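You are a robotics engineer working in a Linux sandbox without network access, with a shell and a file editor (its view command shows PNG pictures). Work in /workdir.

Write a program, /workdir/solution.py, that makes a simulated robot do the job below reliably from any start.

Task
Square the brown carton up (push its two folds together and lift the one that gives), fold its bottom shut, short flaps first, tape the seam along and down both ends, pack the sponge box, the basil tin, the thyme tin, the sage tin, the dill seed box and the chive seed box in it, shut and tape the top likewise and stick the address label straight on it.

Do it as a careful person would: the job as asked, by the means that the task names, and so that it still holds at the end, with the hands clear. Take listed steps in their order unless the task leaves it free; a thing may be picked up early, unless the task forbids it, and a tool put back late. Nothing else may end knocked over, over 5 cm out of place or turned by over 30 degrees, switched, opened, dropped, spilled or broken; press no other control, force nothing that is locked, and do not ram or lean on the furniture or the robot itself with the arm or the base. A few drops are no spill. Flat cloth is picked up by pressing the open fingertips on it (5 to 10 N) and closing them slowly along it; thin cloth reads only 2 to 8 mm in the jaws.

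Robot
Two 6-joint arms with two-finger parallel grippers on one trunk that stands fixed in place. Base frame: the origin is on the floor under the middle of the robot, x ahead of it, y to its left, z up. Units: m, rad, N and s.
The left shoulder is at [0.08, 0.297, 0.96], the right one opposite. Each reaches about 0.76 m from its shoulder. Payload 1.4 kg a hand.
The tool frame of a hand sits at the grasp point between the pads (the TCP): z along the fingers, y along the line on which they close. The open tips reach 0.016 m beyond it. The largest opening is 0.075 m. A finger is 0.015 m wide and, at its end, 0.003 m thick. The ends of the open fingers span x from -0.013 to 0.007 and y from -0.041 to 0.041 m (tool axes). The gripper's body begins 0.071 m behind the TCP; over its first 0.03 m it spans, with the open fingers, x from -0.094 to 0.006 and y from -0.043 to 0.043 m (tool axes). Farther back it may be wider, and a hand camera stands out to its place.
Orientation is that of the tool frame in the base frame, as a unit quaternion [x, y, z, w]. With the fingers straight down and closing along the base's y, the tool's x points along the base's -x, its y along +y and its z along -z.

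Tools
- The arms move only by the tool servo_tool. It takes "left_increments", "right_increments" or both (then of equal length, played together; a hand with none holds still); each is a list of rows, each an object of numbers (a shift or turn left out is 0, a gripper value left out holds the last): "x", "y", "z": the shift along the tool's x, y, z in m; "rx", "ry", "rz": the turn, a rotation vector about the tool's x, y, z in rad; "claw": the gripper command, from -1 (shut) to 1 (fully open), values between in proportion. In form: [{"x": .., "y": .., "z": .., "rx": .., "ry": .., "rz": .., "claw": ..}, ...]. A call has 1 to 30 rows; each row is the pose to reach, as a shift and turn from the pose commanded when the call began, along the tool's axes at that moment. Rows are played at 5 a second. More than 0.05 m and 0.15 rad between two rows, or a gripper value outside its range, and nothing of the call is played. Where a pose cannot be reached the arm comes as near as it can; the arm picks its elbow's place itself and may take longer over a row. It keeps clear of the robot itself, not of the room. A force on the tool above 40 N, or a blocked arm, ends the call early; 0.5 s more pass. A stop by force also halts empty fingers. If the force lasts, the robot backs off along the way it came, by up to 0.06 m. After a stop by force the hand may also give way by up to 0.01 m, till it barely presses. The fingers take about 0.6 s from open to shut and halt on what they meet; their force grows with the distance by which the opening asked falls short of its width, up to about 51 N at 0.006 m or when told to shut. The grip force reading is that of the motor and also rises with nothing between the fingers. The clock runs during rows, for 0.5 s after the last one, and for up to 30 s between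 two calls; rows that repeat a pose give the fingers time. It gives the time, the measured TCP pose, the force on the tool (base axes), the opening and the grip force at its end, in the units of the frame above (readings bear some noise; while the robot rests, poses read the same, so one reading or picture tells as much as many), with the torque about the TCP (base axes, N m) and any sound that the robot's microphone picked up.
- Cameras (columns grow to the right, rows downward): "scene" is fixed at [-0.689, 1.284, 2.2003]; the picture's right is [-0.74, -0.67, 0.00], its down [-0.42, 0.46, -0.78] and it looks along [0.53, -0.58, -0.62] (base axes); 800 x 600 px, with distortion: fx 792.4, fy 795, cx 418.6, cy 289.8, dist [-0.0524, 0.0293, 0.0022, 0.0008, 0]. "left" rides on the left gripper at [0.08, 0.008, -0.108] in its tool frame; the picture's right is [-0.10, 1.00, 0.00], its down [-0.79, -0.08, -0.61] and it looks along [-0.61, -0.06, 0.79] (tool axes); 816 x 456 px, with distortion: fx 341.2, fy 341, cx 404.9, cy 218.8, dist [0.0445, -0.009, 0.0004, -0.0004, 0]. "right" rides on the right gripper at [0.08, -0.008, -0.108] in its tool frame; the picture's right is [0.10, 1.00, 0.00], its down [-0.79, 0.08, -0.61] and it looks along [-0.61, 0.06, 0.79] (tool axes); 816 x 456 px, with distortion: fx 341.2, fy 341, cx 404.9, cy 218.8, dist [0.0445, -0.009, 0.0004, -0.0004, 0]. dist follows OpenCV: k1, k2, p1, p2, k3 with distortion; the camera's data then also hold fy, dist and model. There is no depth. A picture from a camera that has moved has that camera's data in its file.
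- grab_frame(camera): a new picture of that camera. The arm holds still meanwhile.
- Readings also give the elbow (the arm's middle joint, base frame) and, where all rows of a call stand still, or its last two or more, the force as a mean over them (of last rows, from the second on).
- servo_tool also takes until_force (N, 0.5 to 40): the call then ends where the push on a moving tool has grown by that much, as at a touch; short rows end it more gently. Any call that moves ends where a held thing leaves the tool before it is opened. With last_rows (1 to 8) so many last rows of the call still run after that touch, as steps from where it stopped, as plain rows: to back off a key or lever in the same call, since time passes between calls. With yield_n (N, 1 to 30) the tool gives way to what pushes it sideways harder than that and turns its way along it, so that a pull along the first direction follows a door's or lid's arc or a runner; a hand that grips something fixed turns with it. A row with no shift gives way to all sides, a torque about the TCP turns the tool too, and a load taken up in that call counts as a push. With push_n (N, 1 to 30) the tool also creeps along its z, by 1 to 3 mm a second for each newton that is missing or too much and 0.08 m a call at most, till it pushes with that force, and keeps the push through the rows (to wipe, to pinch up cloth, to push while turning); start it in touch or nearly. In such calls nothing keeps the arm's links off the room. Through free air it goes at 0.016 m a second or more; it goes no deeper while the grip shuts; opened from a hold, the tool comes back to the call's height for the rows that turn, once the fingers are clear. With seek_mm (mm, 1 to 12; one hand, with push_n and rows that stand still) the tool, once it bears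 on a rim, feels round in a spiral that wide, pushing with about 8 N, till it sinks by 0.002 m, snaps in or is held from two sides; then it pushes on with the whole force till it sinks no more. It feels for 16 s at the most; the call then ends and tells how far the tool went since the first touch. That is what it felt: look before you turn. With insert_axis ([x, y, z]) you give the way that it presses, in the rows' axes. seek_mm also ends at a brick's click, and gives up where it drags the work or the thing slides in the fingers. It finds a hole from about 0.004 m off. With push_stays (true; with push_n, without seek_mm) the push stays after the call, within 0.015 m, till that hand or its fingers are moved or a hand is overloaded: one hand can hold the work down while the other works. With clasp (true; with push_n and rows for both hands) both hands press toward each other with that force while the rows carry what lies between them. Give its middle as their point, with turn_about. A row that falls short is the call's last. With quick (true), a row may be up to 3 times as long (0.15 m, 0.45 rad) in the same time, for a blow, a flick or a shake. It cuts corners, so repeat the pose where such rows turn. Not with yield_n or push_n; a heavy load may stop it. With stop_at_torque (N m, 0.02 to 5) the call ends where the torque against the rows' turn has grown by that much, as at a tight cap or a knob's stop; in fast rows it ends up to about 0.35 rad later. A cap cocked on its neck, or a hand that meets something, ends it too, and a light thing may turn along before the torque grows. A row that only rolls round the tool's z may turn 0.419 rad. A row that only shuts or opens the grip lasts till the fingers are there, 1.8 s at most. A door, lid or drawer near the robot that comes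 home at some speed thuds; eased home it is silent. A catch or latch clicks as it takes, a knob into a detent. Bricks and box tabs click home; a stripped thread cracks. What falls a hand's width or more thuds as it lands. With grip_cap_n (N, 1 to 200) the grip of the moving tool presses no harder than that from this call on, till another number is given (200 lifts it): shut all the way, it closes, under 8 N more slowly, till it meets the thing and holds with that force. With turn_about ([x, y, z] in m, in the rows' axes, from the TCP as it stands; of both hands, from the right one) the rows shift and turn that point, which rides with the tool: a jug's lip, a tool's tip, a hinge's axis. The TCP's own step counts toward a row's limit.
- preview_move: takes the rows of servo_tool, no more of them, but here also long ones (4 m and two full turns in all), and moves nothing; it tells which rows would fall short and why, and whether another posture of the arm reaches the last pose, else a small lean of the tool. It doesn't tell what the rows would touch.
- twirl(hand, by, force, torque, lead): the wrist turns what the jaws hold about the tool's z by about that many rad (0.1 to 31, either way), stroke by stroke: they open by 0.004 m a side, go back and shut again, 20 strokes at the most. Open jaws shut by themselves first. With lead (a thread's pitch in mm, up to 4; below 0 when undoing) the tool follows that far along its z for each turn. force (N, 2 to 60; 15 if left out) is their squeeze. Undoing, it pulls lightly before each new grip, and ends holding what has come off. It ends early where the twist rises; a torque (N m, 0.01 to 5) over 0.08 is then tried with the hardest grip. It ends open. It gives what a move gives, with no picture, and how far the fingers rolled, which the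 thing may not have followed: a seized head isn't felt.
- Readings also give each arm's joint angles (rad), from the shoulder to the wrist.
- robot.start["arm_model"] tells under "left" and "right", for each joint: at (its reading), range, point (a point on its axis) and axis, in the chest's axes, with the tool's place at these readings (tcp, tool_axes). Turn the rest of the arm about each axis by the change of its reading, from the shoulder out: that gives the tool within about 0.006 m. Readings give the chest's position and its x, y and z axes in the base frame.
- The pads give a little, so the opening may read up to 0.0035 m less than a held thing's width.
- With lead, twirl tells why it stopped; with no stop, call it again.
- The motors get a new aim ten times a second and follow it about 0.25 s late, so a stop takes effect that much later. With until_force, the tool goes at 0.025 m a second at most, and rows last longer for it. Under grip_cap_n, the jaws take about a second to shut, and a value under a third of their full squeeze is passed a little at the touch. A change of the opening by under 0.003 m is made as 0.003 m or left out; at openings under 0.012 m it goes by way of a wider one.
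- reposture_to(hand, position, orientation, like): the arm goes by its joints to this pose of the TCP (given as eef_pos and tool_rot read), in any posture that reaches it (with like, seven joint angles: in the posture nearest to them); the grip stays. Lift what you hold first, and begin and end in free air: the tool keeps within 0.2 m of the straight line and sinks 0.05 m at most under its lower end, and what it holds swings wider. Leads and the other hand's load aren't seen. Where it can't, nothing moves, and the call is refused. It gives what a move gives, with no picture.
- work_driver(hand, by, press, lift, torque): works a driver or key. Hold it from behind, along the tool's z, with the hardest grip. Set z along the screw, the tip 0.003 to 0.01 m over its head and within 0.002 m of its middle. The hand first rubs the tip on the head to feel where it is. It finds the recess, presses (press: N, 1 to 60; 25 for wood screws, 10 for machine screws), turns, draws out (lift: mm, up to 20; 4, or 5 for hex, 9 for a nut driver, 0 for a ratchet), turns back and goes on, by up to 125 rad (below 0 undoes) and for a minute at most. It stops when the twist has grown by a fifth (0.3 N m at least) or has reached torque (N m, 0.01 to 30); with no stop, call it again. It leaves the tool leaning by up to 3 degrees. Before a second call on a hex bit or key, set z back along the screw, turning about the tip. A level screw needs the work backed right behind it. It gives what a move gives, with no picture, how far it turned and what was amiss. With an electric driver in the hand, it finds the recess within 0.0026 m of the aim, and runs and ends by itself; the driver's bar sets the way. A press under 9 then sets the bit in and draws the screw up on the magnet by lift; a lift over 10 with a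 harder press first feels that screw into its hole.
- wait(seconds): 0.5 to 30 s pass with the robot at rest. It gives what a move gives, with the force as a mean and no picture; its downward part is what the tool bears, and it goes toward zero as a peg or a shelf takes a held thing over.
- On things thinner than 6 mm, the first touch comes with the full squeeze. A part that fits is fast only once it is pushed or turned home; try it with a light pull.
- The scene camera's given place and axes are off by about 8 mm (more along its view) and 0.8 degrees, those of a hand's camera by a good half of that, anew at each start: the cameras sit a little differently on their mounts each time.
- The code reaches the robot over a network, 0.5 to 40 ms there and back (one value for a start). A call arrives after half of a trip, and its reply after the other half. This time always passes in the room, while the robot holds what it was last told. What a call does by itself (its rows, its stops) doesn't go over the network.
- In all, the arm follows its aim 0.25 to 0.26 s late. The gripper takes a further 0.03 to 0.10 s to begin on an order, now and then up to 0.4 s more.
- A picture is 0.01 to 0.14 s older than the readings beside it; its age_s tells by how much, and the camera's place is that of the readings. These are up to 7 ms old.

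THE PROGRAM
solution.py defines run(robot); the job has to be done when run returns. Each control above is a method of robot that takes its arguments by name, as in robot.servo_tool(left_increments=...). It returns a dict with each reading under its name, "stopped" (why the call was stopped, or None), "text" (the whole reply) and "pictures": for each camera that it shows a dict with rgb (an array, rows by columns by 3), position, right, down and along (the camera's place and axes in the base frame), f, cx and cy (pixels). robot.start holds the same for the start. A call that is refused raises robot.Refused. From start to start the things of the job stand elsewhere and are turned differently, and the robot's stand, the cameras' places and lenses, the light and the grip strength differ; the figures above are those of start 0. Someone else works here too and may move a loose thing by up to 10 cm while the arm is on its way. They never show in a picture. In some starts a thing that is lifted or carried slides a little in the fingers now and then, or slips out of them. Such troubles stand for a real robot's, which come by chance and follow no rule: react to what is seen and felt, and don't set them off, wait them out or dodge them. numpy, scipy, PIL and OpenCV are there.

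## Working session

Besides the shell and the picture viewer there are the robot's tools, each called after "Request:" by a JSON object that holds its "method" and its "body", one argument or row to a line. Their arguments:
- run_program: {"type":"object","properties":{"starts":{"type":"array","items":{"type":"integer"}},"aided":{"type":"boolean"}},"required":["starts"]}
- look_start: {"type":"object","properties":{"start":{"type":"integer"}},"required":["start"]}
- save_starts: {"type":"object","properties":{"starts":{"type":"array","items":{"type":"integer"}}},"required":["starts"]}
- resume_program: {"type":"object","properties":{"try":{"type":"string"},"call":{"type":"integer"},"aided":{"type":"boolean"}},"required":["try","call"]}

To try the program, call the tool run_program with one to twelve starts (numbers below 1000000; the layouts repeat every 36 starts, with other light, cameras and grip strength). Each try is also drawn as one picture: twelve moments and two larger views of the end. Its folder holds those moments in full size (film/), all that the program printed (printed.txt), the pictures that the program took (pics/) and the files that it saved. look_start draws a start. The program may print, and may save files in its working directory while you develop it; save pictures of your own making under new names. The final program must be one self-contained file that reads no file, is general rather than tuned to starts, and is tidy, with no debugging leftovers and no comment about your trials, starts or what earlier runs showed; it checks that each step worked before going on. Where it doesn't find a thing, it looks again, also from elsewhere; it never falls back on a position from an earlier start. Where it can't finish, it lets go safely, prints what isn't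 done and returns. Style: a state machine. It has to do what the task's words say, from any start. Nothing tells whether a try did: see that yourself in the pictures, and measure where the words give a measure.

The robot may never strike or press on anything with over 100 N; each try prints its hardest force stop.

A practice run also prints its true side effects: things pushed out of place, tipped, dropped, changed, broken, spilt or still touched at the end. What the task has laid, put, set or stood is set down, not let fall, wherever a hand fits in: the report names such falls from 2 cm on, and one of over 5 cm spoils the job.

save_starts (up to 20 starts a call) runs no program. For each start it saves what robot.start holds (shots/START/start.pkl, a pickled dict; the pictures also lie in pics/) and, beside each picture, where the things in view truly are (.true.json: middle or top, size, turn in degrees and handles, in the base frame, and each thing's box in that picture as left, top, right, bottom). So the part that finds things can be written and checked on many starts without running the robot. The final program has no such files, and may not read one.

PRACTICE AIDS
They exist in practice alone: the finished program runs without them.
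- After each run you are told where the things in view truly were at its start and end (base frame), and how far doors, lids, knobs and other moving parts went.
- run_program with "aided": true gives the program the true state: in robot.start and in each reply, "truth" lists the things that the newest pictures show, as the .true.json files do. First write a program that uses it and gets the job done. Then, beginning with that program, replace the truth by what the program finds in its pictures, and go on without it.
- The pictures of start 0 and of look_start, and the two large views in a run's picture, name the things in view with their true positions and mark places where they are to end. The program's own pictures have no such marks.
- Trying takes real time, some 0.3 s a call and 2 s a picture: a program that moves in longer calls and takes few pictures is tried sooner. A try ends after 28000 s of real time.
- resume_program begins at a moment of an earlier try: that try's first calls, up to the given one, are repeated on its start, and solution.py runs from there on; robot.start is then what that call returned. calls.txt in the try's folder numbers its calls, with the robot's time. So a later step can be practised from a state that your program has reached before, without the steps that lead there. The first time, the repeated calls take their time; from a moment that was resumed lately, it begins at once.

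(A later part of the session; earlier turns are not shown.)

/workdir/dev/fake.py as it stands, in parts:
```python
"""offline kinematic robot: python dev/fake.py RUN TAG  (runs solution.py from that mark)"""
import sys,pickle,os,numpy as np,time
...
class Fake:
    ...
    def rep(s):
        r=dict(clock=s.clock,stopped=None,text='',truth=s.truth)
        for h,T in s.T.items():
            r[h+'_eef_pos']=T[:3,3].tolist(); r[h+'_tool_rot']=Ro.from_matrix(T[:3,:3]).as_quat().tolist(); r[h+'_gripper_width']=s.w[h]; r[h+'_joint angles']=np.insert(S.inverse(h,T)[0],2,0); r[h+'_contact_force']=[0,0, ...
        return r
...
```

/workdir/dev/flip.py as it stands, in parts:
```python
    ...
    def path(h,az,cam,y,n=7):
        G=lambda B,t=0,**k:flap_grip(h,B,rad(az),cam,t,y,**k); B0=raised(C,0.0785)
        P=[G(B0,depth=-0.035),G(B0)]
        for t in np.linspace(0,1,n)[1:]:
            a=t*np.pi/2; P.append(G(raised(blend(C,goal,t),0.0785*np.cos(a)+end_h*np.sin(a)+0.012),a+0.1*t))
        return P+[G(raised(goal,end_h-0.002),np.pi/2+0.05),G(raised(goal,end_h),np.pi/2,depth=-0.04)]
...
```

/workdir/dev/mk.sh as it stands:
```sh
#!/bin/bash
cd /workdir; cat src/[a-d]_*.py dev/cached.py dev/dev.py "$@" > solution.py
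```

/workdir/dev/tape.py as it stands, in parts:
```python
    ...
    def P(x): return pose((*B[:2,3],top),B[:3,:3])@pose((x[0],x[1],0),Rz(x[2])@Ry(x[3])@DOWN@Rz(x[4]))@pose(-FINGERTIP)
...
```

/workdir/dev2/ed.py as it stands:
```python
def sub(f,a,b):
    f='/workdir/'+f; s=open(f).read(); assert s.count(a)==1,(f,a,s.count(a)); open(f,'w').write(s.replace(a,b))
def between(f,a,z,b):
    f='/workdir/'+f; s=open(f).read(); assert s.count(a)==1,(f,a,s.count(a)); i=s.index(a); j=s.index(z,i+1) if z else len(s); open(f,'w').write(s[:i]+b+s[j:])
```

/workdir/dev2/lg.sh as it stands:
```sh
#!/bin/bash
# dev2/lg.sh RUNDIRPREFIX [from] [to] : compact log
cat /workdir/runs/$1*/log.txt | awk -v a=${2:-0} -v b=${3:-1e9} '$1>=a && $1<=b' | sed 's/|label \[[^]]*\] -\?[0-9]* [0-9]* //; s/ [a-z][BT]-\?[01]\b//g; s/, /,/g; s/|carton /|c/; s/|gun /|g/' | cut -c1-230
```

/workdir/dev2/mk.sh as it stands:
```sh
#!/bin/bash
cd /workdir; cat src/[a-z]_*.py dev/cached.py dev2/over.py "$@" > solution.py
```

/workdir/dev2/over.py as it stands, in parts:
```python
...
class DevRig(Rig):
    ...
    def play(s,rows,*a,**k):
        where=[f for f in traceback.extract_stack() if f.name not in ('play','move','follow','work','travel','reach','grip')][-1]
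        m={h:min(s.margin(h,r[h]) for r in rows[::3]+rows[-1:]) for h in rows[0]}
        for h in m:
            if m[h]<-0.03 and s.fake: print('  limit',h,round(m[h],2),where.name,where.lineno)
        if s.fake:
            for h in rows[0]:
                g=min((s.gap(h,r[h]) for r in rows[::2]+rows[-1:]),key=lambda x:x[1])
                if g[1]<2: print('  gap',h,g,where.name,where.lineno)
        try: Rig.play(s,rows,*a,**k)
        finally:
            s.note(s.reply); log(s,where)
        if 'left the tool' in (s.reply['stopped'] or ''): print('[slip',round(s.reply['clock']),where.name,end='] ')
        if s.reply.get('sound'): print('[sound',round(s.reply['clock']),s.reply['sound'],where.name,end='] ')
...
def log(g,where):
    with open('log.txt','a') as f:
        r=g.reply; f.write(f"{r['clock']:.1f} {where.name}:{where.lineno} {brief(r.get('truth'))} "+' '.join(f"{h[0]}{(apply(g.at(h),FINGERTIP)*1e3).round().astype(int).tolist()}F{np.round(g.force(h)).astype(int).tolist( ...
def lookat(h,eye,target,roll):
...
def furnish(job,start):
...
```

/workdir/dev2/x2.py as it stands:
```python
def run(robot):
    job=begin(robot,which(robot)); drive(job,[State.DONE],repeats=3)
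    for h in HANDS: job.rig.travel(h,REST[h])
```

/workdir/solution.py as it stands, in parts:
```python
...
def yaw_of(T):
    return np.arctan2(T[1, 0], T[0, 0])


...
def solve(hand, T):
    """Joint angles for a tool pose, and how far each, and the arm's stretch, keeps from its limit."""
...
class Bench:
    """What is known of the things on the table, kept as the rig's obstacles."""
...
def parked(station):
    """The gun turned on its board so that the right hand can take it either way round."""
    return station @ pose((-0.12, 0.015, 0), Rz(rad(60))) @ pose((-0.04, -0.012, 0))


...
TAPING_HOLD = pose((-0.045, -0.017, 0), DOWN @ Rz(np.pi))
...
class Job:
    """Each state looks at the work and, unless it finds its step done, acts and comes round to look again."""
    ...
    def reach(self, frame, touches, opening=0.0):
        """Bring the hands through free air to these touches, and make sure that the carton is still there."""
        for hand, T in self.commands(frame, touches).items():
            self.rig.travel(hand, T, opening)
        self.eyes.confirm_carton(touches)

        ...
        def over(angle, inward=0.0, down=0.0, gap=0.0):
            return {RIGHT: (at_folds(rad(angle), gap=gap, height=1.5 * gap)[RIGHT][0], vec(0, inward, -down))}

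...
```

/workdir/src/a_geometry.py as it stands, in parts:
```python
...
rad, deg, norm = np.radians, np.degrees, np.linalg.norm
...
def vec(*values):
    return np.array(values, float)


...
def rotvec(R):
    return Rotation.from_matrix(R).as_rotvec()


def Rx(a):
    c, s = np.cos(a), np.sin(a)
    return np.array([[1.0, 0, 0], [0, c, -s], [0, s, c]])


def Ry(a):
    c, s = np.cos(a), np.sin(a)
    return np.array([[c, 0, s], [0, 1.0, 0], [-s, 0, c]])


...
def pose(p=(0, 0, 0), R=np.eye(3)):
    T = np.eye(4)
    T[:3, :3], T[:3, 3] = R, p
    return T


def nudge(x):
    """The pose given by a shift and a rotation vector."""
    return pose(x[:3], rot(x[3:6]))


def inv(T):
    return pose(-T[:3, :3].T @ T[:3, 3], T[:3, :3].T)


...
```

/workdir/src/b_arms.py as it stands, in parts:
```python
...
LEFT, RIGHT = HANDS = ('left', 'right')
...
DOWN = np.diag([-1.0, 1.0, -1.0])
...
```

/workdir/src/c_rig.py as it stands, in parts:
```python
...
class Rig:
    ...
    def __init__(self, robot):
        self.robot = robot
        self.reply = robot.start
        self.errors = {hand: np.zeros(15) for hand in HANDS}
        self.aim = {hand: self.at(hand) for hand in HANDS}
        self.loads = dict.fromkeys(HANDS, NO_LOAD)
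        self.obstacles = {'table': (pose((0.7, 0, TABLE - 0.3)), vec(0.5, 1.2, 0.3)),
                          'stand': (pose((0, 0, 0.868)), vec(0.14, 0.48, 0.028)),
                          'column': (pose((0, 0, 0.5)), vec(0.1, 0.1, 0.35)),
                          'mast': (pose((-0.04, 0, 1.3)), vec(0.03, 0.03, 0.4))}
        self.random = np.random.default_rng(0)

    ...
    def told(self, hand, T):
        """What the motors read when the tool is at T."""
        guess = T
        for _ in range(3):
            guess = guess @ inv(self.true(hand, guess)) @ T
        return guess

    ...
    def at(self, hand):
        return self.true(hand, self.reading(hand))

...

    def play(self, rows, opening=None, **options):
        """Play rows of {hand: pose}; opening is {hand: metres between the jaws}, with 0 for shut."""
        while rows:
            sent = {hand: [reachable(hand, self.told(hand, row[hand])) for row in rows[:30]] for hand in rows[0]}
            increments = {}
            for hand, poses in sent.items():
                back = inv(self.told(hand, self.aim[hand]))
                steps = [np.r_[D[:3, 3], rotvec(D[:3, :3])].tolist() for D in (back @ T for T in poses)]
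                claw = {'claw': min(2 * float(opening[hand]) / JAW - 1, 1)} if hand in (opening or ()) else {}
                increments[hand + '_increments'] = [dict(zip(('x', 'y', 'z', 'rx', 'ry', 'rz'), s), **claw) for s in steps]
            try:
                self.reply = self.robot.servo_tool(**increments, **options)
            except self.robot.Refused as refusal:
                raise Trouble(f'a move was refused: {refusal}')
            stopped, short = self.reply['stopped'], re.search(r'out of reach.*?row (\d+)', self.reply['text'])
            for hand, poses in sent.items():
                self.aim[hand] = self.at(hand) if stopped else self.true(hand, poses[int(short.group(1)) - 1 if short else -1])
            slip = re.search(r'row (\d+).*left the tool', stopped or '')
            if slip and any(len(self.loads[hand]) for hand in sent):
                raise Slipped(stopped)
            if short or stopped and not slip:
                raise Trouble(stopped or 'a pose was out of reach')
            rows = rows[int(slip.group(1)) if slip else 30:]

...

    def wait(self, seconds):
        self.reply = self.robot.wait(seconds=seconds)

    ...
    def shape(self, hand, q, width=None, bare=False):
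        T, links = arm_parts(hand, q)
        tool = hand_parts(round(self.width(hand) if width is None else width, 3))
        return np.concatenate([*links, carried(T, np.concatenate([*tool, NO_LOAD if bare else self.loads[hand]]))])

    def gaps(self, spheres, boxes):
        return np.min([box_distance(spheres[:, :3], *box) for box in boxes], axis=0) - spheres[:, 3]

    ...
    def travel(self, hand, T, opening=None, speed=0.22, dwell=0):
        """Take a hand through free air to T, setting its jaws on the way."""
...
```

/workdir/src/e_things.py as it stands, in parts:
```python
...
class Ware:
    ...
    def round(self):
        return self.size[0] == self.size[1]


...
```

Request:
{"method": "run_program", "body": {
  "starts": [2,3,5,7],
  "aided": true
}}

```text
start 2: the program ran to its end; ended at 1459 s after 586 calls; force stops 0; side effects: none; picture: runs/086_start2/film.png
truly, at the start (base frame, m): brown carton middle [0.407, 0.046, 0.742], turned -95.0 degrees; sponge box middle [0.321, 0.291, 0.77], turned 99.0 degrees; brown carton inside top [0.362, 0.05, 0.818], turned -95.0 degrees; basil tin middle [0.478, 0.408, 0.765], turned 89.0 degrees; thyme tin middle [0.391, 0.397, 0.765], turned 97.0 degrees; sage tin middle [0.303, 0.387, 0.765], turned 105.0 degrees; dill seed box middle [0.492, 0.312, 0.761], turned 94.0 degrees; chive seed box middle [0.41, 0.302, 0.761], turned 97.0 degrees; address label middle [0.376, -0.447, 0.824], turned -91.0 degrees; brown carton front bottom flap middle [0.318, 0.054, 0.742], turned to 0.0 degrees (shut 90.0, open 0.0); brown carton left bottom flap middle [0.325, 0.089, 0.748], turned to 0.0 degrees (shut 90.0, open 0.0); brown carton back bottom flap middle [0.305, -0.095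, 0.751], turned to 0.0 degrees (shut 90.0, open 0.0); goods board middle [0.397, 0.348, 0.744], turned 97.0 degrees; brown carton left wall middle [0.41, 0.081, 0.748], turned to 2.0 degrees (shut 90.0, open 0.0); brown carton back wall middle [0.394, -0.103, 0.751], turned to 178.0 degrees (shut 90.0, open 0.0); brown carton left top flap middle [0.494, 0.074, 0.748], turned to 0.0 degrees (shut 90.0, open 0.0)
truly, at the end (base frame, m): brown carton middle [0.516, 0.026, 0.792], turned -78.0 degrees; address label middle [0.406, -0.003, 0.845], turned 11.0 degrees; green tape gun middle [0.384, -0.312, 0.778], turned -1.0 degrees; label feeder middle [0.402, -0.447, 0.786], turned -91.0 degrees; tape board middle [0.382, -0.379, 0.744], turned -91.0 degrees; goods board middle [0.397, 0.348, 0.744], turned 97.0 degrees; brown carton right wall middle [0.465, -0.101, 0.792], turned to 88.6 degrees (shut 90.0, open 0.0); brown carton right top flap middle [0.456, -0.064, 0.838], turned to 91.2 degrees (shut 90.0, open 0.0); brown carton back top flap middle [0.404, -0.002, 0.843], turned to 90.3 degrees (shut 90.0, open 0.0); brown carton back wall middle [0.366, -0.01, 0.792], turned to 91.4 degrees (shut 90.0, open 0.0); brown carton front top flap middle [0.478, 0.018, 0.843], turned to 90.4 degrees (shut 90.0, open 0.0); brown carton left wall middle [0.417, 0.118, 0.792], turned to 88.6 degrees (shut 90.0, open 0.0); brown carton back bottom flap middle [0.404, -0.002, 0.742], turned to 90.0 degrees (shut 90.0, open 0.0); brown carton left top flap middle [0.426, 0.081, 0.835], turned to 96.7 degrees (shut 90.0, open 0.0); brown carton front bottom flap middle [0.478, 0.018, 0.742], turned to 90.0 degrees (shut 90.0, open 0.0)
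truly, parts that move: brown carton front bottom flap turns from 90 (shut) to 0 (open) degrees: 0 at the start, -1.5 to 90.3 on the way, 90 at the end; brown carton left bottom flap turns from 90 (shut) to 0 (open) degrees: 0 at the start, 0 to 149.9 on the way, 89.7 at the end; brown carton back bottom flap turns from 90 (shut) to 0 (open) degrees: 0 at the start, -2.7 to 90.4 on the way, 90 at the end; brown carton left wall turns from 90 (shut) to 0 (open) degrees: 2 at the start, 2 to 88.6 on the way, 88.6 at the end; brown carton back wall turns from 90 (shut) to 0 (open) degrees: 178 at the start, 45 to 178 on the way, 91.4 at the end; brown carton left top flap turns from 90 (shut) to 0 (open) degrees: 0 at the start, -4.5 to 161.3 on the way, 96.7 at the end; brown carton back top flap turns from 90 (shut) to 0 (open) degrees: 0 at the start, -1.6 to 90.4 on the way, 90.3 at the end; brown carton front top flap turns from 90 (shut) to 0 (open) degrees: 0 at the start, -1.4 to 90.6 on the way, 90.4 at the end
calibrated 156 cpu 87 marks (1304, 3)
SQUARE0 156; STAND2 273; FOLD_SHORT4 318; FOLD_LONG6 357; TAPE8 423; TROUBLE 478 a pose was out of reach [('tape', 1367), ('take_gun', 1325), ('follow', 375), ('move', 372)]
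TURN11 600; PACK14 692; FOLD_SHORT21 1034; FOLD_LONG25 1129; TAPE27 1189; RETURN_GUN29 1332; LABEL31 1355; DONE33 1451;

start 3: the program ran to its end; ended at 923 s after 385 calls; force stops 0; side effects: none; picture: runs/086_start3/film.png
truly, at the start (base frame, m): brown carton middle [0.525, 0.048, 0.742], turned -98.0 degrees; sponge box middle [0.591, 0.283, 0.77], turned 180.0 degrees; brown carton inside top [0.481, 0.054, 0.818], turned -98.0 degrees; basil tin middle [0.502, 0.458, 0.765], turned 169.0 degrees; thyme tin middle [0.498, 0.37, 0.765], turned 177.0 degrees; sage tin middle [0.494, 0.282, 0.765], turned -175.0 degrees; dill seed box middle [0.599, 0.455, 0.761], turned 175.0 degrees; chive seed box middle [0.596, 0.373, 0.761], turned 177.0 degrees; address label middle [0.5, -0.455, 0.824], turned -86.0 degrees; brown carton back bottom flap middle [0.418, -0.089, 0.751], turned to 0.0 degrees (shut 90.0, open 0.0); brown carton right bottom flap middle [0.417, -0.124, 0.744], turned to -0.0 degrees (shut 90.0, open 0.0); brown carton front bottom flap middle [0.437, 0.06, 0.742], turned to 0.0 degrees (shut 90.0, open 0.0); brown carton left bottom flap middle [0.446, 0.094, 0.748], turned to 0.0 degrees (shut 90.0, open 0.0); brown carton back wall middle [0.506, -0.1, 0.751], turned to 178.0 degrees (shut 90.0, open 0.0); brown carton left wall middle [0.53, 0.083, 0.748], turned to 2.0 degrees (shut 90.0, open 0.0); brown carton back top flap middle [0.594, -0.112, 0.751], turned to 0.0 degrees (shut 90.0, open 0.0)
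truly, at the end (base frame, m): brown carton middle [0.398, -0.03, 0.895], turned -80.0 degrees; sponge box middle [0.591, 0.283, 0.77], turned 180.0 degrees; basil tin middle [0.502, 0.458, 0.765], turned 169.0 degrees; dill seed box middle [0.599, 0.455, 0.761], turned 175.0 degrees; chive seed box middle [0.596, 0.373, 0.761], turned 177.0 degrees; address label middle [0.5, -0.455, 0.824], turned -86.0 degrees; green tape gun middle [0.343, -0.381, 0.778], turned 59.0 degrees; brown carton right top flap middle [0.334, -0.156, 0.819], turned to 0.5 degrees (shut 90.0, open 0.0); brown carton right wall middle [0.418, -0.142, 0.819], turned to 88.6 degrees (shut 90.0, open 0.0); brown carton front top flap middle [0.311, -0.045, 0.898], turned to -3.5 degrees (shut 90.0, open 0.0); tape board middle [0.5, -0.387, 0.744], turned -86.0 degrees; label feeder middle [0.526, -0.453, 0.786], turned -86.0 degrees; brown carton front bottom flap middle [0.448, -0.021, 0.857], turned to 90.1 degrees (shut 90.0, open 0.0); goods board middle [0.548, 0.368, 0.744], turned 177.0 degrees; brown carton back top flap middle [0.311, -0.049, 0.746], turned to 6.1 degrees (shut 90.0, open 0.0); brown carton back bottom flap middle [0.448, -0.024, 0.78], turned to 89.9 degrees (shut 90.0, open 0.0)
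truly, parts that move: brown carton back bottom flap turns from 90 (shut) to 0 (open) degrees: 0 at the start, -1.7 to 90.4 on the way, 89.9 at the end; brown carton right bottom flap turns from 90 (shut) to 0 (open) degrees: -0 at the start, -0 to 150.7 on the way, 89.9 at the end; brown carton front bottom flap turns from 90 (shut) to 0 (open) degrees: 0 at the start, -1.5 to 90.3 on the way, 90.1 at the end; brown carton left bottom flap turns from 90 (shut) to 0 (open) degrees: 0 at the start, 0 to 146.8 on the way, 89.8 at the end; brown carton back wall turns from 90 (shut) to 0 (open) degrees: 178 at the start, 45 to 178 on the way, 91.4 at the end; brown carton left wall turns from 90 (shut) to 0 (open) degrees: 2 at the start, 2 to 91.7 on the way, 88.6 at the end; brown carton back top flap turns from 90 (shut) to 0 (open) degrees: 0 at the start, 0 to 6.9 on the way, 6.1 at the end; brown carton left top flap turns from 90 (shut) to 0 (open) degrees: 0 at the start, -0.9 to 1.8 on the way, 1.3 at the end
calibrated 155 cpu 99 marks (1480, 3)
SQUARE0 155; TROUBLE 217 the folds did not give [('square', 1181)]
STAND3 313; FOLD_SHORT5 356; FOLD_LONG7 396; TAPE10 530; TROUBLE 598 stopped in row 12 (right hand): the arm was blocked (forearm on something outside); the commanded pose is now the measured one [('tape', 1369), ('travel', 484)]
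TURN13 723;

start 5: the program ran to its end; ended at 1535 s after 604 calls; force stops 0; side effects: none; picture: runs/086_start5/film.png
truly, at the start (base frame, m): sponge box middle [0.41, 0.459, 0.77], turned 69.0 degrees; brown carton inside top [0.475, 0.158, 0.818], turned -109.0 degrees; basil tin middle [0.605, 0.482, 0.765], turned 59.0 degrees; thyme tin middle [0.524, 0.516, 0.765], turned 67.0 degrees; sage tin middle [0.443, 0.551, 0.765], turned 75.0 degrees; dill seed box middle [0.569, 0.392, 0.761], turned 64.0 degrees; chive seed box middle [0.493, 0.424, 0.761], turned 67.0 degrees; address label middle [0.562, -0.358, 0.824], turned -85.0 degrees; brown carton back bottom flap middle [0.385, 0.031, 0.751], turned to 0.0 degrees (shut 90.0, open 0.0); brown carton right bottom flap middle [0.377, -0.004, 0.744], turned to -0.0 degrees (shut 90.0, open 0.0); brown carton back wall middle [0.469, 0.002, 0.751], turned to 178.0 degrees (shut 90.0, open 0.0); brown carton front bottom flap middle [0.433, 0.172, 0.742], turned to 0.0 degrees (shut 90.0, open 0.0); brown carton left bottom flap middle [0.448, 0.204, 0.748], turned to 0.0 degrees (shut 90.0, open 0.0); brown carton back top flap middle [0.553, -0.027, 0.751], turned to 0.0 degrees (shut 90.0, open 0.0); brown carton left wall middle [0.529, 0.177, 0.748], turned to 2.0 degrees (shut 90.0, open 0.0); brown carton front top flap middle [0.601, 0.115, 0.742], turned to 0.0 degrees (shut 90.0, open 0.0)
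truly, at the end (base frame, m): brown carton middle [0.57, 0.051, 0.792], turned -76.0 degrees; address label middle [0.462, 0.022, 0.846], turned 14.0 degrees; goods board middle [0.504, 0.47, 0.744], turned 67.0 degrees; label feeder middle [0.589, -0.356, 0.786], turned -85.0 degrees; tape board middle [0.562, -0.29, 0.744], turned -85.0 degrees; green tape gun middle [0.554, -0.222, 0.778], turned 5.0 degrees; brown carton right wall middle [0.524, -0.08, 0.792], turned to 87.4 degrees (shut 90.0, open 0.0); brown carton right top flap middle [0.514, -0.043, 0.838], turned to 91.7 degrees (shut 90.0, open 0.0); brown carton back top flap middle [0.46, 0.016, 0.843], turned to 90.2 degrees (shut 90.0, open 0.0); brown carton back wall middle [0.423, 0.006, 0.792], turned to 92.6 degrees (shut 90.0, open 0.0); brown carton left wall middle [0.469, 0.137, 0.792], turned to 87.4 degrees (shut 90.0, open 0.0); brown carton left top flap middle [0.48, 0.1, 0.837], turned to 92.6 degrees (shut 90.0, open 0.0); brown carton back bottom flap middle [0.46, 0.016, 0.742], turned to 90.0 degrees (shut 90.0, open 0.0); brown carton front top flap middle [0.533, 0.041, 0.843], turned to 90.3 degrees (shut 90.0, open 0.0)
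truly, parts that move: brown carton back bottom flap turns from 90 (shut) to 0 (open) degrees: 0 at the start, -1.7 to 90.4 on the way, 90 at the end; brown carton right bottom flap turns from 90 (shut) to 0 (open) degrees: -0 at the start, -0 to 155.7 on the way, 89.7 at the end; brown carton back wall turns from 90 (shut) to 0 (open) degrees: 178 at the start, 45 to 178 on the way, 92.6 at the end; brown carton front bottom flap turns from 90 (shut) to 0 (open) degrees: 0 at the start, -1.5 to 90.3 on the way, 90 at the end; brown carton left bottom flap turns from 90 (shut) to 0 (open) degrees: 0 at the start, 0 to 149.1 on the way, 89.7 at the end; brown carton back top flap turns from 90 (shut) to 0 (open) degrees: 0 at the start, -11.1 to 90.4 on the way, 90.2 at the end; brown carton left wall turns from 90 (shut) to 0 (open) degrees: 2 at the start, 2 to 88.3 on the way, 87.4 at the end; brown carton front top flap turns from 90 (shut) to 0 (open) degrees: 0 at the start, -14.3 to 90.4 on the way, 90.3 at the end
calibrated 155 cpu 120 marks (1373, 3)
SQUARE0 155; STAND2 272; FOLD_SHORT4 314; FOLD_LONG6 384; TAPE8 474; TURN10 640; PACK13 737; FOLD_SHORT20 1107; FOLD_LONG23 1214; TAPE25 1272; RETURN_GUN27 1415; LABEL29 1436; DONE31 1527;

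start 7: the program ran to its end; ended at 1412 s after 564 calls; force stops 0; side effects: none; picture: runs/086_start7/film.png
truly, at the start (base frame, m): brown carton middle [0.489, 0.098, 0.742], turned -106.0 degrees; sponge box middle [0.512, 0.433, 0.77], turned -100.0 degrees; brown carton inside top [0.446, 0.11, 0.818], turned -106.0 degrees; basil tin middle [0.325, 0.375, 0.765], turned -110.0 degrees; thyme tin middle [0.411, 0.356, 0.765], turned -102.0 degrees; sage tin middle [0.497, 0.337, 0.765], turned -95.0 degrees; dill seed box middle [0.344, 0.47, 0.761], turned -105.0 degrees; chive seed box middle [0.424, 0.452, 0.761], turned -103.0 degrees; address label middle [0.504, -0.415, 0.824], turned -91.0 degrees; brown carton back bottom flap middle [0.363, -0.023, 0.751], turned to 0.0 degrees (shut 90.0, open 0.0); brown carton right bottom flap middle [0.358, -0.057, 0.744], turned to -0.0 degrees (shut 90.0, open 0.0); goods board middle [0.422, 0.405, 0.744], turned -102.0 degrees; brown carton back wall middle [0.449, -0.047, 0.751], turned to 178.0 degrees (shut 90.0, open 0.0); brown carton front bottom flap middle [0.404, 0.122, 0.742], turned to 0.0 degrees (shut 90.0, open 0.0); brown carton left bottom flap middle [0.417, 0.155, 0.748], turned to 0.0 degrees (shut 90.0, open 0.0); brown carton left wall middle [0.499, 0.132, 0.748], turned to 2.0 degrees (shut 90.0, open 0.0)
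truly, at the end (base frame, m): brown carton middle [0.51, 0.043, 0.792], turned -75.0 degrees; address label middle [0.402, 0.013, 0.845], turned 16.0 degrees; goods board middle [0.422, 0.405, 0.744], turned -102.0 degrees; green tape gun middle [0.511, -0.279, 0.778], turned -1.0 degrees; label feeder middle [0.531, -0.416, 0.786], turned -91.0 degrees; tape board middle [0.512, -0.347, 0.744], turned -91.0 degrees; brown carton right wall middle [0.467, -0.088, 0.792], turned to 87.4 degrees (shut 90.0, open 0.0); brown carton right top flap middle [0.455, -0.052, 0.839], turned to 90.9 degrees (shut 90.0, open 0.0); brown carton back top flap middle [0.401, 0.006, 0.843], turned to 90.1 degrees (shut 90.0, open 0.0); brown carton back wall middle [0.364, -0.004, 0.792], turned to 92.6 degrees (shut 90.0, open 0.0); brown carton left wall middle [0.407, 0.127, 0.792], turned to 87.4 degrees (shut 90.0, open 0.0); brown carton front top flap middle [0.473, 0.033, 0.843], turned to 90.3 degrees (shut 90.0, open 0.0); brown carton back bottom flap middle [0.401, 0.006, 0.742], turned to 90.0 degrees (shut 90.0, open 0.0); brown carton left top flap middle [0.419, 0.091, 0.839], turned to 90.3 degrees (shut 90.0, open 0.0)
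truly, parts that move: brown carton back bottom flap turns from 90 (shut) to 0 (open) degrees: 0 at the start, -1.6 to 90.4 on the way, 90 at the end; brown carton right bottom flap turns from 90 (shut) to 0 (open) degrees: -0 at the start, -0 to 154.3 on the way, 89.7 at the end; brown carton back wall turns from 90 (shut) to 0 (open) degrees: 178 at the start, 45 to 178 on the way, 92.6 at the end; brown carton front bottom flap turns from 90 (shut) to 0 (open) degrees: 0 at the start, -1.5 to 90.3 on the way, 90 at the end; brown carton left bottom flap turns from 90 (shut) to 0 (open) degrees: 0 at the start, 0 to 150.1 on the way, 89.7 at the end; brown carton left wall turns from 90 (shut) to 0 (open) degrees: 2 at the start, 2 to 87.6 on the way, 87.4 at the end; brown carton left top flap turns from 90 (shut) to 0 (open) degrees: 0 at the start, -0.1 to 150.6 on the way, 90.3 at the end; brown carton front top flap turns from 90 (shut) to 0 (open) degrees: 0 at the start, -13.1 to 90.3 on the way, 90.3 at the end
calibrated 155 cpu 97 marks (1655, 3)
SQUARE0 155; STAND2 271; FOLD_SHORT4 313; FOLD_LONG6 352; TAPE8 418; TURN10 584; PACK13 678; FOLD_SHORT20 988; FOLD_LONG23 1083; TAPE25 1144; RETURN_GUN27 1291; LABEL29 1311; DONE31 1404;
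```

```bash
cd /workdir; dev2/lg.sh 086_start3 585 604 | sed 's/ [a-z][BWT]-\?[0-9]*//g' | cut -c1-200; echo; dev2/lg.sh 086_start3 725 850 | grep -v look | sed 's/ [a-z][BW]-\?[0-9]*//g; s/|g\[[^]]*\] [0-9]* [0-9]*//' | cut -c1-150; echo; dev2/lg.sh 086_start2 470 482 | sed 's/ [a-z][BWT]-\?[0-9]*//g' | cut -c1-200
```

```text
586.1 look:832 |c[0.317,-0.131,0.866] -45 90 l[263,-20,1022]F[0,-3,0]w75 r[323,-207,992]F[2,-2,0]w75
589.8 take_gun:1321 |c[0.317,-0.131,0.866] -45 90 |g[0.327,-0.392,0.778] 60 0 l[263,-20,1022]F[0,-2,0]w75 r[318,-441,834]F[0,0,1]w50
592.2 take_gun:1325 |c[0.317,-0.131,0.866] -45 90 |g[0.327,-0.392,0.778] 60 0 l[263,-20,1022]F[-1,-2,-1]w75 r[317,-439,763]F[-1,0,1]w50
594.1 take_gun:1326 |c[0.317,-0.131,0.866] -45 90 |g[0.328,-0.392,0.778] 61 0 l[263,-20,1022]F[-1,-1,0]w75 r[316,-439,763]F[0,1,1]w22
595.5 tape:1368 |c[0.317,-0.131,0.866] -45 90 |g[0.328,-0.396,0.834] 61 1 l[263,-20,1022]F[-1,-2,0]w75 r[318,-441,820]F[0,-1,-7]w22
598.5 tape:1369 |c[0.317,-0.131,0.866] -45 90 |g[0.369,-0.433,0.937] 54 16 l[263,-20,1022]F[0,0,0]w75 r[357,-480,920]F[3,-2,-4]w22 STOP stopped in row 12 (right hand): the arm was blocked (forearm on 
600.4 park_gun:1349 |c[0.317,-0.131,0.866] -45 90 |g[0.339,-0.386,0.833] 61 3 l[263,-20,1022]F[1,0,1]w75 r[328,-432,818]F[-2,2,-2]w22
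602.0 put_gun:1336 |c[0.317,-0.131,0.866] -45 90 |g[0.342,-0.386,0.786] 61 3 l[263,-20,1022]F[0,-1,0]w75 r[331,-431,770]F[0,0,-3]w22
603.1 put_gun:1337 |c[0.317,-0.131,0.866] -45 90 |g[0.341,-0.39,0.779] 61 2 l[263,-20,1022]F[0,0,-1]w75 r[329,-435,764]F[0,0,0]w22

733.3 shove:1146 |c[0.326,-0.124,0.866] -45 90 l[281,27,920]F[0,-1,1]w0 r[317,-224,979]F[0,-1,-1]w75
741.1 shove:1146 |c[0.326,-0.124,0.866] -45 90 l[281,27,920]F[0,-1,2]w0 r[489,-170,937]F[-6,-1,0]w0
743.2 shove:1147 |c[0.334,-0.13,0.866] -44 90 l[304,4,898]F[-3,3,2]w0 r[466,-148,914]F[6,-3,3]w0
747.8 shove:1148 |c[0.342,-0.038,0.866] -85 90 l[408,81,894]F[-5,2,-2]w0 r[425,-138,915]F[4,-2,2]w0
749.2 shove:1151 |c[0.341,-0.038,0.866] -85 90 l[409,109,916]F[1,0,-2]w0 r[418,-169,932]F[2,1,-3]w0
765.5 swing:1433 fT-4 |c[0.341,-0.038,0.866] -85 90 l[343,95,860]F[2,0,1]w0 r[342,-166,983]F[-1,1,2]w75
771.9 swing:1433 |c[0.341,-0.038,0.866] -85 90 l[342,95,860]F[1,-1,-1]w0 r[389,-171,876]F[2,-1,-2]w0
773.8 swing:1435 |c[0.349,-0.044,0.866] -84 90 l[347,70,873]F[-7,14,6]w0 r[389,-151,881]F[4,-12,1]w0
779.2 swing:1436 |c[0.382,-0.035,0.954] -84 137 l[385,77,934]F[-7,7,-2]w0 r[426,-144,950]F[-5,-7,-2]w0
782.2 swing:1438 lT2 |c[0.411,-0.034,0.916] -84 168 l[400,75,875]F[-1,9,3]w0 r[443,-144,891]F[1,-9,2]w0
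783.7 swing:1439 |c[0.423,-0.033,0.895] -82 180 l[400,99,868]F[2,-2,-1]w0 r[444,-163,888]F[-5,2,0]w0
796.5 swing:1433 bT7 fT-4 |c[0.425,-0.04,0.895] -82 180 l[355,84,815]F[0,0,2]w0 r[333,-176,971]F[0,1,0]w74
802.8 swing:1433 fT-4 |c[0.425,-0.04,0.895] -82 180 l[355,84,815]F[0,1,2]w0 r[416,-177,834]F[0,-1,2]w0
804.7 swing:1435 bT7 fT-4 |c[0.43,-0.042,0.895] -80 180 l[362,60,821]F[-6,14,4]w0 r[416,-156,838]F[3,-12,3]w0
808.9 swing:1436 bT7 fT-4 |c[0.465,-0.032,0.914] -82 141 l[370,65,876]F[-6,8,-1]w0 r[423,-153,897]F[-4,-8,0]w0
811.2 swing:1438 fT-4 |c[0.448,-0.037,0.902] -79 156 l[363,61,842]F[-2,9,5]w0 r[418,-156,857]F[-4,-10,5]w0
812.8 swing:1439 fT-4 |c[0.398,-0.042,0.895] -82 180 l[368,86,832]F[-4,0,2]w0 r[428,-175,849]F[-7,0,0]w0
830.2 swing:1433 bT6 fT-4 |c[0.406,-0.042,0.895] -82 180 l[335,84,814]F[-3,1,3]w0 r[332,-190,981]F[2,-2,0]w75
835.2 swing:1433 fT-4 |c[0.406,-0.042,0.895] -82 180 l[335,84,814]F[-1,1,1]w0 r[395,-179,831]F[-4,0,1]w0
837.0 swing:1435 bT6 fT-4 |c[0.412,-0.044,0.895] -80 180 l[342,57,824]F[-5,14,6]w0 r[398,-159,836]F[3,-13,3]w0
841.2 swing:1436 bT6 fT-4 |c[0.447,-0.032,0.915] -81 142 l[350,64,877]F[-6,8,-1]w0 r[403,-154,897]F[-2,-7,0]w0
843.6 swing:1438 fT-4 |c[0.43,-0.037,0.904] -78 163 l[347,60,839]F[-2,8,3]w0 r[405,-157,853]F[-2,-9,1]w0
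845.1 swing:1439 fT-4 |c[0.393,-0.041,0.895] -79 180 l[349,83,832]F[3,0,-1]w0 r[409,-178,848]F[-5,1,0]w0

473.4 look:832 |c[0.345,-0.069,0.866] -42 90 l[281,30,1021]F[0,1,1]w75 r[344,-159,993]F[2,-1,0]w75
476.7 take_gun:1321 |c[0.345,-0.069,0.866] -42 90 |g[0.254,-0.336,0.778] 59 0 l[281,30,1021]F[0,0,1]w75 r[245,-382,833]F[2,-2,-1]w50
478.5 take_gun:1325 |c[0.345,-0.069,0.866] -42 90 |g[0.254,-0.336,0.778] 59 0 l[281,30,1021]F[0,1,0]w75 r[244,-383,787]F[0,0,2]w50
479.9 back_off:500 |c[0.345,-0.069,0.866] -42 90 |g[0.254,-0.336,0.778] 59 0 l[281,29,1021]F[0,1,0]w75 r[262,-400,824]F[1,0,-2]w50
481.3 back_off:500 |c[0.345,-0.069,0.866] -42 90 |g[0.254,-0.336,0.778] 59 0 l[281,29,1021]F[0,2,1]w75 r[261,-400,871]F[1,-1,-2]w50
```

```bash
cd /workdir; for r in 084_start0 086_start2 086_start5 086_start7; do echo == $r; dev2/lg.sh $r | grep "swing:.*\(35\|36\|38\|39\|1411\|1412\|1414\|1415\) " | grep -v "swing:1433\|swing:1409" | sed 's/ [a-z][BW]-\?[0-9]*//g; s/|g\[[^]]*\] [0-9]* [0-9]*//; s/w0//g; s/swing://' | cut -c1-150; done
```

```text
== 084_start0
623.1 1411 |c[0.355,-0.02,0.866] -88 90 l[364,92,872]F[-5,12,3] r[377,-132,871]F[-3,-12,1]
628.5 1412 |c[0.392,-0.018,0.951] -87 144 l[401,94,938]F[5,6,0] r[414,-130,938]F[-4,-6,-1]
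631.5 1414 |c[0.422,-0.017,0.907] -87 171 l[417,93,878]F[-1,9,1] r[430,-130,879]F[0,-9,1]
633.0 1415 |c[0.431,-0.017,0.895] -85 180 l[418,117,873]F[6,1,-1] r[431,-152,873]F[7,0,0]
650.1 1411 bT8 |c[0.434,-0.018,0.895] -86 180 l[376,88,826]F[-5,13,5] r[400,-135,823]F[2,-14,3]
654.2 1412 bT8 |c[0.47,-0.016,0.862] -87 114 l[384,90,881]F[-6,8,0] r[412,-133,881]F[-4,-7,-1]
656.6 1414 bT8 |c[0.461,-0.016,0.795] -86 90 l[386,90,840]F[-1,6,3] r[414,-133,839]F[-3,-6,0]
658.1 1415 bT8 |c[0.459,-0.015,0.792] -87 90 l[383,114,835]F[-1,-1,-1] r[415,-157,836]F[-7,0,1]
== 086_start2
647.5 1435 |c[0.356,0.014,0.866] -87 90 l[362,127,870]F[-5,10,6] r[380,-97,879]F[-3,-13,2]
652.9 1436 |c[0.392,0.019,0.955] -88 160 l[399,130,935]F[-5,6,-2] r[417,-94,945]F[-4,-8,-2]
655.9 1438 |c[0.414,0.018,0.901] -88 177 l[414,130,876]F[1,8,4] r[433,-94,884]F[0,-9,2]
657.2 1439 |c[0.414,0.018,0.895] -88 180 l[415,153,870]F[-2,0,0] r[431,-116,879]F[2,1,-1]
674.9 1435 bT7 |c[0.414,0.013,0.895] -88 180 l[361,121,821]F[-1,12,0] r[377,-103,830]F[-4,-15,6]
679.1 1436 bT7 |c[0.461,0.013,0.896] -89 131 l[373,122,877]F[-4,7,-1] r[389,-103,889]F[-4,-7,0]
681.5 1438 |c[0.467,0.013,0.863] -89 121 l[374,121,841]F[0,9,5] r[389,-103,849]F[1,-10,5]
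682.8 1439 bT8 |c[0.52,0.015,0.792] -89 90 l[373,144,834]F[-1,0,1] r[390,-124,843]F[0,0,1]
== 086_start5
691.7 1435 |c[0.361,0.016,0.866] -88 90 l[369,128,870]F[-2,12,4] r[384,-95,872]F[-2,-12,2]
697.1 1436 |c[0.398,0.017,0.948] -87 141 l[407,130,936]F[-6,6,-1] r[423,-94,937]F[-6,-6,-1]
700.1 1438 |c[0.429,0.019,0.929] -87 151 l[425,129,878]F[-3,9,4] r[438,-93,879]F[-2,-7,3]
701.6 1439 |c[0.463,0.024,0.895] -81 180 l[424,152,872]F[2,-1,0] r[437,-115,873]F[5,1,0]
719.1 1435 |c[0.466,0.023,0.895] -81 180  l[400,123,825]F[-6,12,4] r[441,-96,822]F[3,-9,1]
723.3 1436 |c[0.501,0.025,0.898] -83 140 l[408,126,881]F[-6,7,0] r[452,-94,882]F[-6,-7,-2]
725.7 1438 |c[0.503,0.029,0.888] -82 137 l[408,125,842]F[-2,8,5] r[451,-94,843]F[3,-9,4]
727.2 1439 bT7 |c[0.588,0.041,0.792] -82 90  l[406,149,834]F[4,-1,-1] r[457,-115,836]F[5,2,0]
== 086_start7
631.3 1435 |c[0.353,0.009,0.866] -87 90 l[360,121,872]F[-3,12,1] r[378,-102,872]F[-1,-13,4]
636.7 1436 |c[0.39,0.011,0.951] -87 144 l[398,123,939]F[-6,5,-1] r[417,-100,937]F[-5,-7,-2]
639.6 1438 |c[0.421,0.013,0.909] -86 170 l[414,124,877]F[-2,8,2] r[431,-99,877]F[-4,-8,-1]
641.0 1439 |c[0.436,0.013,0.895] -84 180 l[413,147,872]F[3,1,0] r[431,-122,873]F[-1,0,1]
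658.1 1435 bT7 |c[0.438,0.014,0.895] -84 180 l[376,118,825]F[-5,11,2] r[407,-103,823]F[4,-12,3]
662.3 1436 |c[0.476,0.015,0.878] -86 126 l[387,120,881]F[-6,5,0] r[418,-102,880]F[-5,-6,0]
664.7 1438 bT7 |c[0.466,0.016,0.797] -86 92 l[388,119,841]F[-2,8,2] r[420,-102,838]F[2,-7,2]
666.2 1439 |c[0.466,0.015,0.792] -86 90  l[386,142,835]F[4,0,-1] r[422,-124,835]F[0,1,1]
```

```bash
cd /workdir; cat > dev2/x4.py <<'E'
def run(robot):
    g=DevRig(robot)
    def off(tag,h=RIGHT):
        D=inv(g.aim[h])@g.at(h); print(tag,round(g.reply['clock'],1),((g.at(h)[:3,3]-g.aim[h][:3,3])*1e3).round(1),deg(rotvec(D[:3,:3])).round(2))
    A=pose((0.33,-0.33,0.98),DOWN); B=pose((0.4,-0.1,0.95),Ry(-0.5)@Rx(0.5)@DOWN)
    def both(tag):
        g.travel(RIGHT,A); off(tag+' A'); g.travel(RIGHT,B); off(tag+' B')
    both('first')
    for d in (0,0.02):
        g.aim[RIGHT]=g.aim[RIGHT]@nudge(vec(d,0,d,0,3*d,0))
        if d: both('spoilt')
        T=g.told(RIGHT,g.aim[RIGHT])
        g.reply=robot.reposture_to(hand=RIGHT,position=T[:3,3].tolist(),orientation=Rotation.from_matrix(T[:3,:3]).as_quat().tolist(),like=list(g.reply['right_joint angles']))
        off('reposture'); d or print(g.reply['text'][:400]); both('after')
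E
dev2/mk.sh dev2/x4.py
```

```text
(no output)
```

Request:
{"method": "run_program", "body": {
  "starts": [0],
  "aided": true
}}

```text
start 0: the program ran to its end; ended at 19 s after 10 calls; force stops 0; side effects: none; picture: runs/087_start0/film.png
truly, at the start (base frame, m): brown carton middle [0.469, 0.024, 0.742], turned -103.0 degrees; sponge box middle [0.555, 0.342, 0.77], turned -76.0 degrees; brown carton inside top [0.426, 0.034, 0.818], turned -103.0 degrees; basil tin middle [0.407, 0.215, 0.765], turned -87.0 degrees; thyme tin middle [0.494, 0.231, 0.765], turned -79.0 degrees; sage tin middle [0.58, 0.248, 0.765], turned -71.0 degrees; dill seed box middle [0.387, 0.309, 0.761], turned -82.0 degrees; chive seed box middle [0.467, 0.325, 0.761], turned -79.0 degrees; address label middle [0.545, -0.509, 0.824], turned -87.0 degrees; brown carton back bottom flap middle [0.349, -0.102, 0.751], turned to 0.0 degrees (shut 90.0, open 0.0); brown carton front bottom flap middle [0.382, 0.044, 0.742], turned to 0.0 degrees (shut 90.0, open 0.0); brown carton left bottom flap middle [0.394, 0.077, 0.748], turned to 0.0 degrees (shut 90.0, open 0.0); brown carton back wall middle [0.435, -0.122, 0.751], turned to 178.0 degrees (shut 90.0, open 0.0); goods board middle [0.484, 0.281, 0.744], turned -79.0 degrees; brown carton left wall middle [0.477, 0.058, 0.748], turned to 2.0 degrees (shut 90.0, open 0.0); brown carton back top flap middle [0.522, -0.142, 0.751], turned to 0.0 degrees (shut 90.0, open 0.0)
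truly, at the end (base frame, m): brown carton middle [0.469, 0.024, 0.742], turned -103.0 degrees; sponge box middle [0.555, 0.342, 0.77], turned -76.0 degrees; brown carton inside top [0.426, 0.034, 0.818], turned -103.0 degrees; basil tin middle [0.407, 0.215, 0.765], turned -87.0 degrees; thyme tin middle [0.494, 0.231, 0.765], turned -79.0 degrees; sage tin middle [0.58, 0.248, 0.765], turned -71.0 degrees; dill seed box middle [0.387, 0.309, 0.761], turned -82.0 degrees; chive seed box middle [0.467, 0.325, 0.761], turned -79.0 degrees; address label middle [0.545, -0.509, 0.824], turned -87.0 degrees; brown carton back wall middle [0.435, -0.122, 0.751], turned to 178.0 degrees (shut 90.0, open 0.0); brown carton back bottom flap middle [0.349, -0.102, 0.751], turned to 0.0 degrees (shut 90.0, open 0.0); brown carton back top flap middle [0.522, -0.142, 0.751], turned to 0.0 degrees (shut 90.0, open 0.0); brown carton front bottom flap middle [0.382, 0.044, 0.742], turned to 0.0 degrees (shut 90.0, open 0.0); brown carton left wall middle [0.477, 0.058, 0.748], turned to 2.0 degrees (shut 90.0, open 0.0); brown carton left bottom flap middle [0.394, 0.077, 0.748], turned to 0.0 degrees (shut 90.0, open 0.0); brown carton front top flap middle [0.556, 0.004, 0.742], turned to 0.0 degrees (shut 90.0, open 0.0)
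truly, parts that move: brown carton back bottom flap turns from 90 (shut) to 0 (open) degrees: 0 at the start, 0 to 0 on the way, 0 at the end; brown carton front bottom flap turns from 90 (shut) to 0 (open) degrees: 0 at the start, 0 to 0 on the way, 0 at the end; brown carton left bottom flap turns from 90 (shut) to 0 (open) degrees: 0 at the start, 0 to 0 on the way, 0 at the end; brown carton back wall turns from 90 (shut) to 0 (open) degrees: 178 at the start, 178 to 178 on the way, 178 at the end; brown carton left wall turns from 90 (shut) to 0 (open) degrees: 2 at the start, 2 to 2 on the way, 2 at the end; brown carton back top flap turns from 90 (shut) to 0 (open) degrees: 0 at the start, 0 to 0 on the way, 0 at the end; brown carton front top flap turns from 90 (shut) to 0 (open) degrees: 0 at the start, 0 to 0 on the way, 0 at the end
first A 2.6 [-1.1 -2.8  0.3] [0.28 0.39 0.46]
first B 4.7 [-0.8 -0.8 -1.1] [ 0.25  0.12 -0.22]
reposture 5.5 [-0.5 -1.3 -1.2] [ 0.39  0.1  -0.14]
clock: 5.5
left_eef_pos: [0.3044, 0.2498, 1.0187]
left_tool_rot: [0.002, 1.0, -0.002, -0.003]
left_contact_force: [-0.1, 0.3, 0.2]
left_wrist_torque: [0.02, 0.01, -0.01]
left_gripper_width: 0.075
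left_grasp_force: 0.1
left_joint angles: [0.171, 0.093, 0.0, 1.576, 1.478, 1.567, 0.168]
left_elbow: [0.104, 0.292, 1.2231]
right_eef_pos: [0.4019, -0.0998, 0.953]
right_tool_rot: [-0.063, 0.937, 0.24, 0.
after A 7.6 [ 1.9  0.2 -1.9] [-0.39 -0.25  0.12]
after B 9.7 [-0.  -1.1  0.8] [ 0.46  0.25 -0.25]
spoilt A 12.1 [-0.8 -7.8 17.4] [-0.97 -3.04  1.73]
spoilt B 14.2 [  6.6 -12.1  24.8] [ 0.43 -3.15 -0.24]
reposture 15.0 [-0.4 -1.   0.7] [ 0.17 -0.26 -0.17]
after A 17.2 [0.5 3.  0.2] [-0.16 -0.35  0.23]
after B 19.4 [-2.2 -2.  -1.8] [ 0.45  0.41 -0.32]
```

```bash
cd /workdir; cat > /tmp/e.py <<'E'
from ed import *
sub('src/c_rig.py','''        while rows:
            sent =''','''        while rows:
            for hand in self.adrift & set(rows[0]):
                self.anchor(hand)
            sent =''')
sub('src/c_rig.py','''            slip = re.search''','''                if stopped or short:
                    self.adrift.add(hand)
            slip = re.search''')
sub('src/c_rig.py','''    def play(self''','''    def anchor(self, hand):
        """Moves count from the commanded pose, which is not known after a stop: set it to where the hand is."""
        with contextlib.suppress(self.robot.Refused):
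            reply, T = self.reply, self.at(hand)
            self.reply = self.robot.reposture_to(hand=hand, position=list(reply[hand + '_eef_pos']), like=list(reply[hand + '_joint angles']),
                                                 orientation=list(reply[hand + '_tool_rot']))
            self.aim[hand] = T
            if not self.reply['stopped']:
                self.adrift.remove(hand)

    def play(self''')
sub('src/c_rig.py','''        self.loads = dict''','''        self.adrift = set(HANDS)
        self.loads = dict''')
sub('dev2/over.py',"        if 'left the tool'","        if 'left the tool'")
sub('dev2/over.py',"(' STOP '+r['stopped'] if r['stopped'] else '')","(' STOP '+r['stopped'] if r['stopped'] else '')+''.join(re.findall(r'out of reach.*',r['text']))")
sub('dev/fake.py',"    def wait(","    def reposture_to(s,**k): return s.rep()\n    def wait(")
E
PYTHONPATH=dev2 python /tmp/e.py; dev2/mk.sh dev2/x2.py; dev2/lg.sh 086_start2 482 505 | sed 's/ [a-z][BWT]-\?[0-9]*//g' | cut -c1-200 | grep gun; cat > /tmp/t1.py <<'E'
import sys; sys.path.insert(0,'/workdir'); sys.path.insert(0,'/workdir/dev')
from solution import *
from fake import Fake
for st in range(20):
    r=Fake(str(st),'0'); g=DevRig(r); b=Bench(g); job=Job(g,b,None); furnish(job,st); P=parked(b.station); o=[]
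    for T in (P@TAPING_HOLD,):
        q,m=solve(RIGHT,T); o+=[m.min().round(2),m.argmin(),round(g.gaps(g.shape(RIGHT,q,0.05),[g.obstacles['stand']]).min()*1e3),round(g.gaps(g.shape(RIGHT,q,0.05),[g.obstacles['wall']]).min()*1e3)]
    print(st,b.station[:2,3].round(2),round(deg(yaw_of(b.station))),*o,end=' | ')
E
python /tmp/t1.py
```

```text
489.8 take_gun:1321 |c[0.345,-0.069,0.866] -42 90 |g[0.254,-0.336,0.778] 59 0 l[281,27,1022]F[1,2,-1]w75 r[245,-383,839]F[3,-2,0]w50
492.2 take_gun:1325 |c[0.345,-0.069,0.866] -42 90 |g[0.254,-0.336,0.778] 59 0 l[281,27,1022]F[1,2,0]w75 r[244,-383,770]F[-2,1,2]w50
494.1 take_gun:1326 |c[0.345,-0.069,0.866] -42 90 |g[0.255,-0.337,0.778] 60 0 l[281,27,1022]F[0,2,0]w75 r[243,-383,769]F[0,1,0]w22
0 [ 0.54 -0.37] 3 0.54 5 84 86 | 1 [ 0.46 -0.36] 0 0.6 5 80 79 | 2 [ 0.38 -0.31] -1 0.42 2 6 85 | 3 [ 0.5  -0.32] 4 0.49 5 93 86 | 4 [ 0.47 -0.29] 12 0.62 5 94 90 | 5 [ 0.56 -0.22] 5 0.18 5 89 87 | 6 [ 0.46 -0.24] 3 0.26 5 88 86 | 7 [ 0.51 -0.28] -1 0.24 5 94 89 | 8 [ 0.51 -0.36] -4 0.42 5 92 105 | 9 [ 0.6  -0.36] -7 0.24 5 81 120 | 10 [ 0.51 -0.33] 1 0.45 5 91 85 | 11 [ 0.5  -0.29] 6 0.46 5 93 87 | 12 [ 0.45 -0.33] -13 0.21 5 54 151 | 13 [ 0.41 -0.31] 0 0.52 2 32 82 | 14 [ 0.48 -0.23] 7 0.32 5 97 88 | 15 [ 0.5  -0.39] 0 0.6 5 89 79 | 16 [ 0.53 -0.27] -10 -0.03 5 94 135 | 17 [ 0.44 -0.31] 6 0.6 5 82 85 | 18 [ 0.39 -0.35] 9 0.7 2 47 71 | 19 [ 0.41 -0.39] -9 0.58 5 20 121 | 
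```

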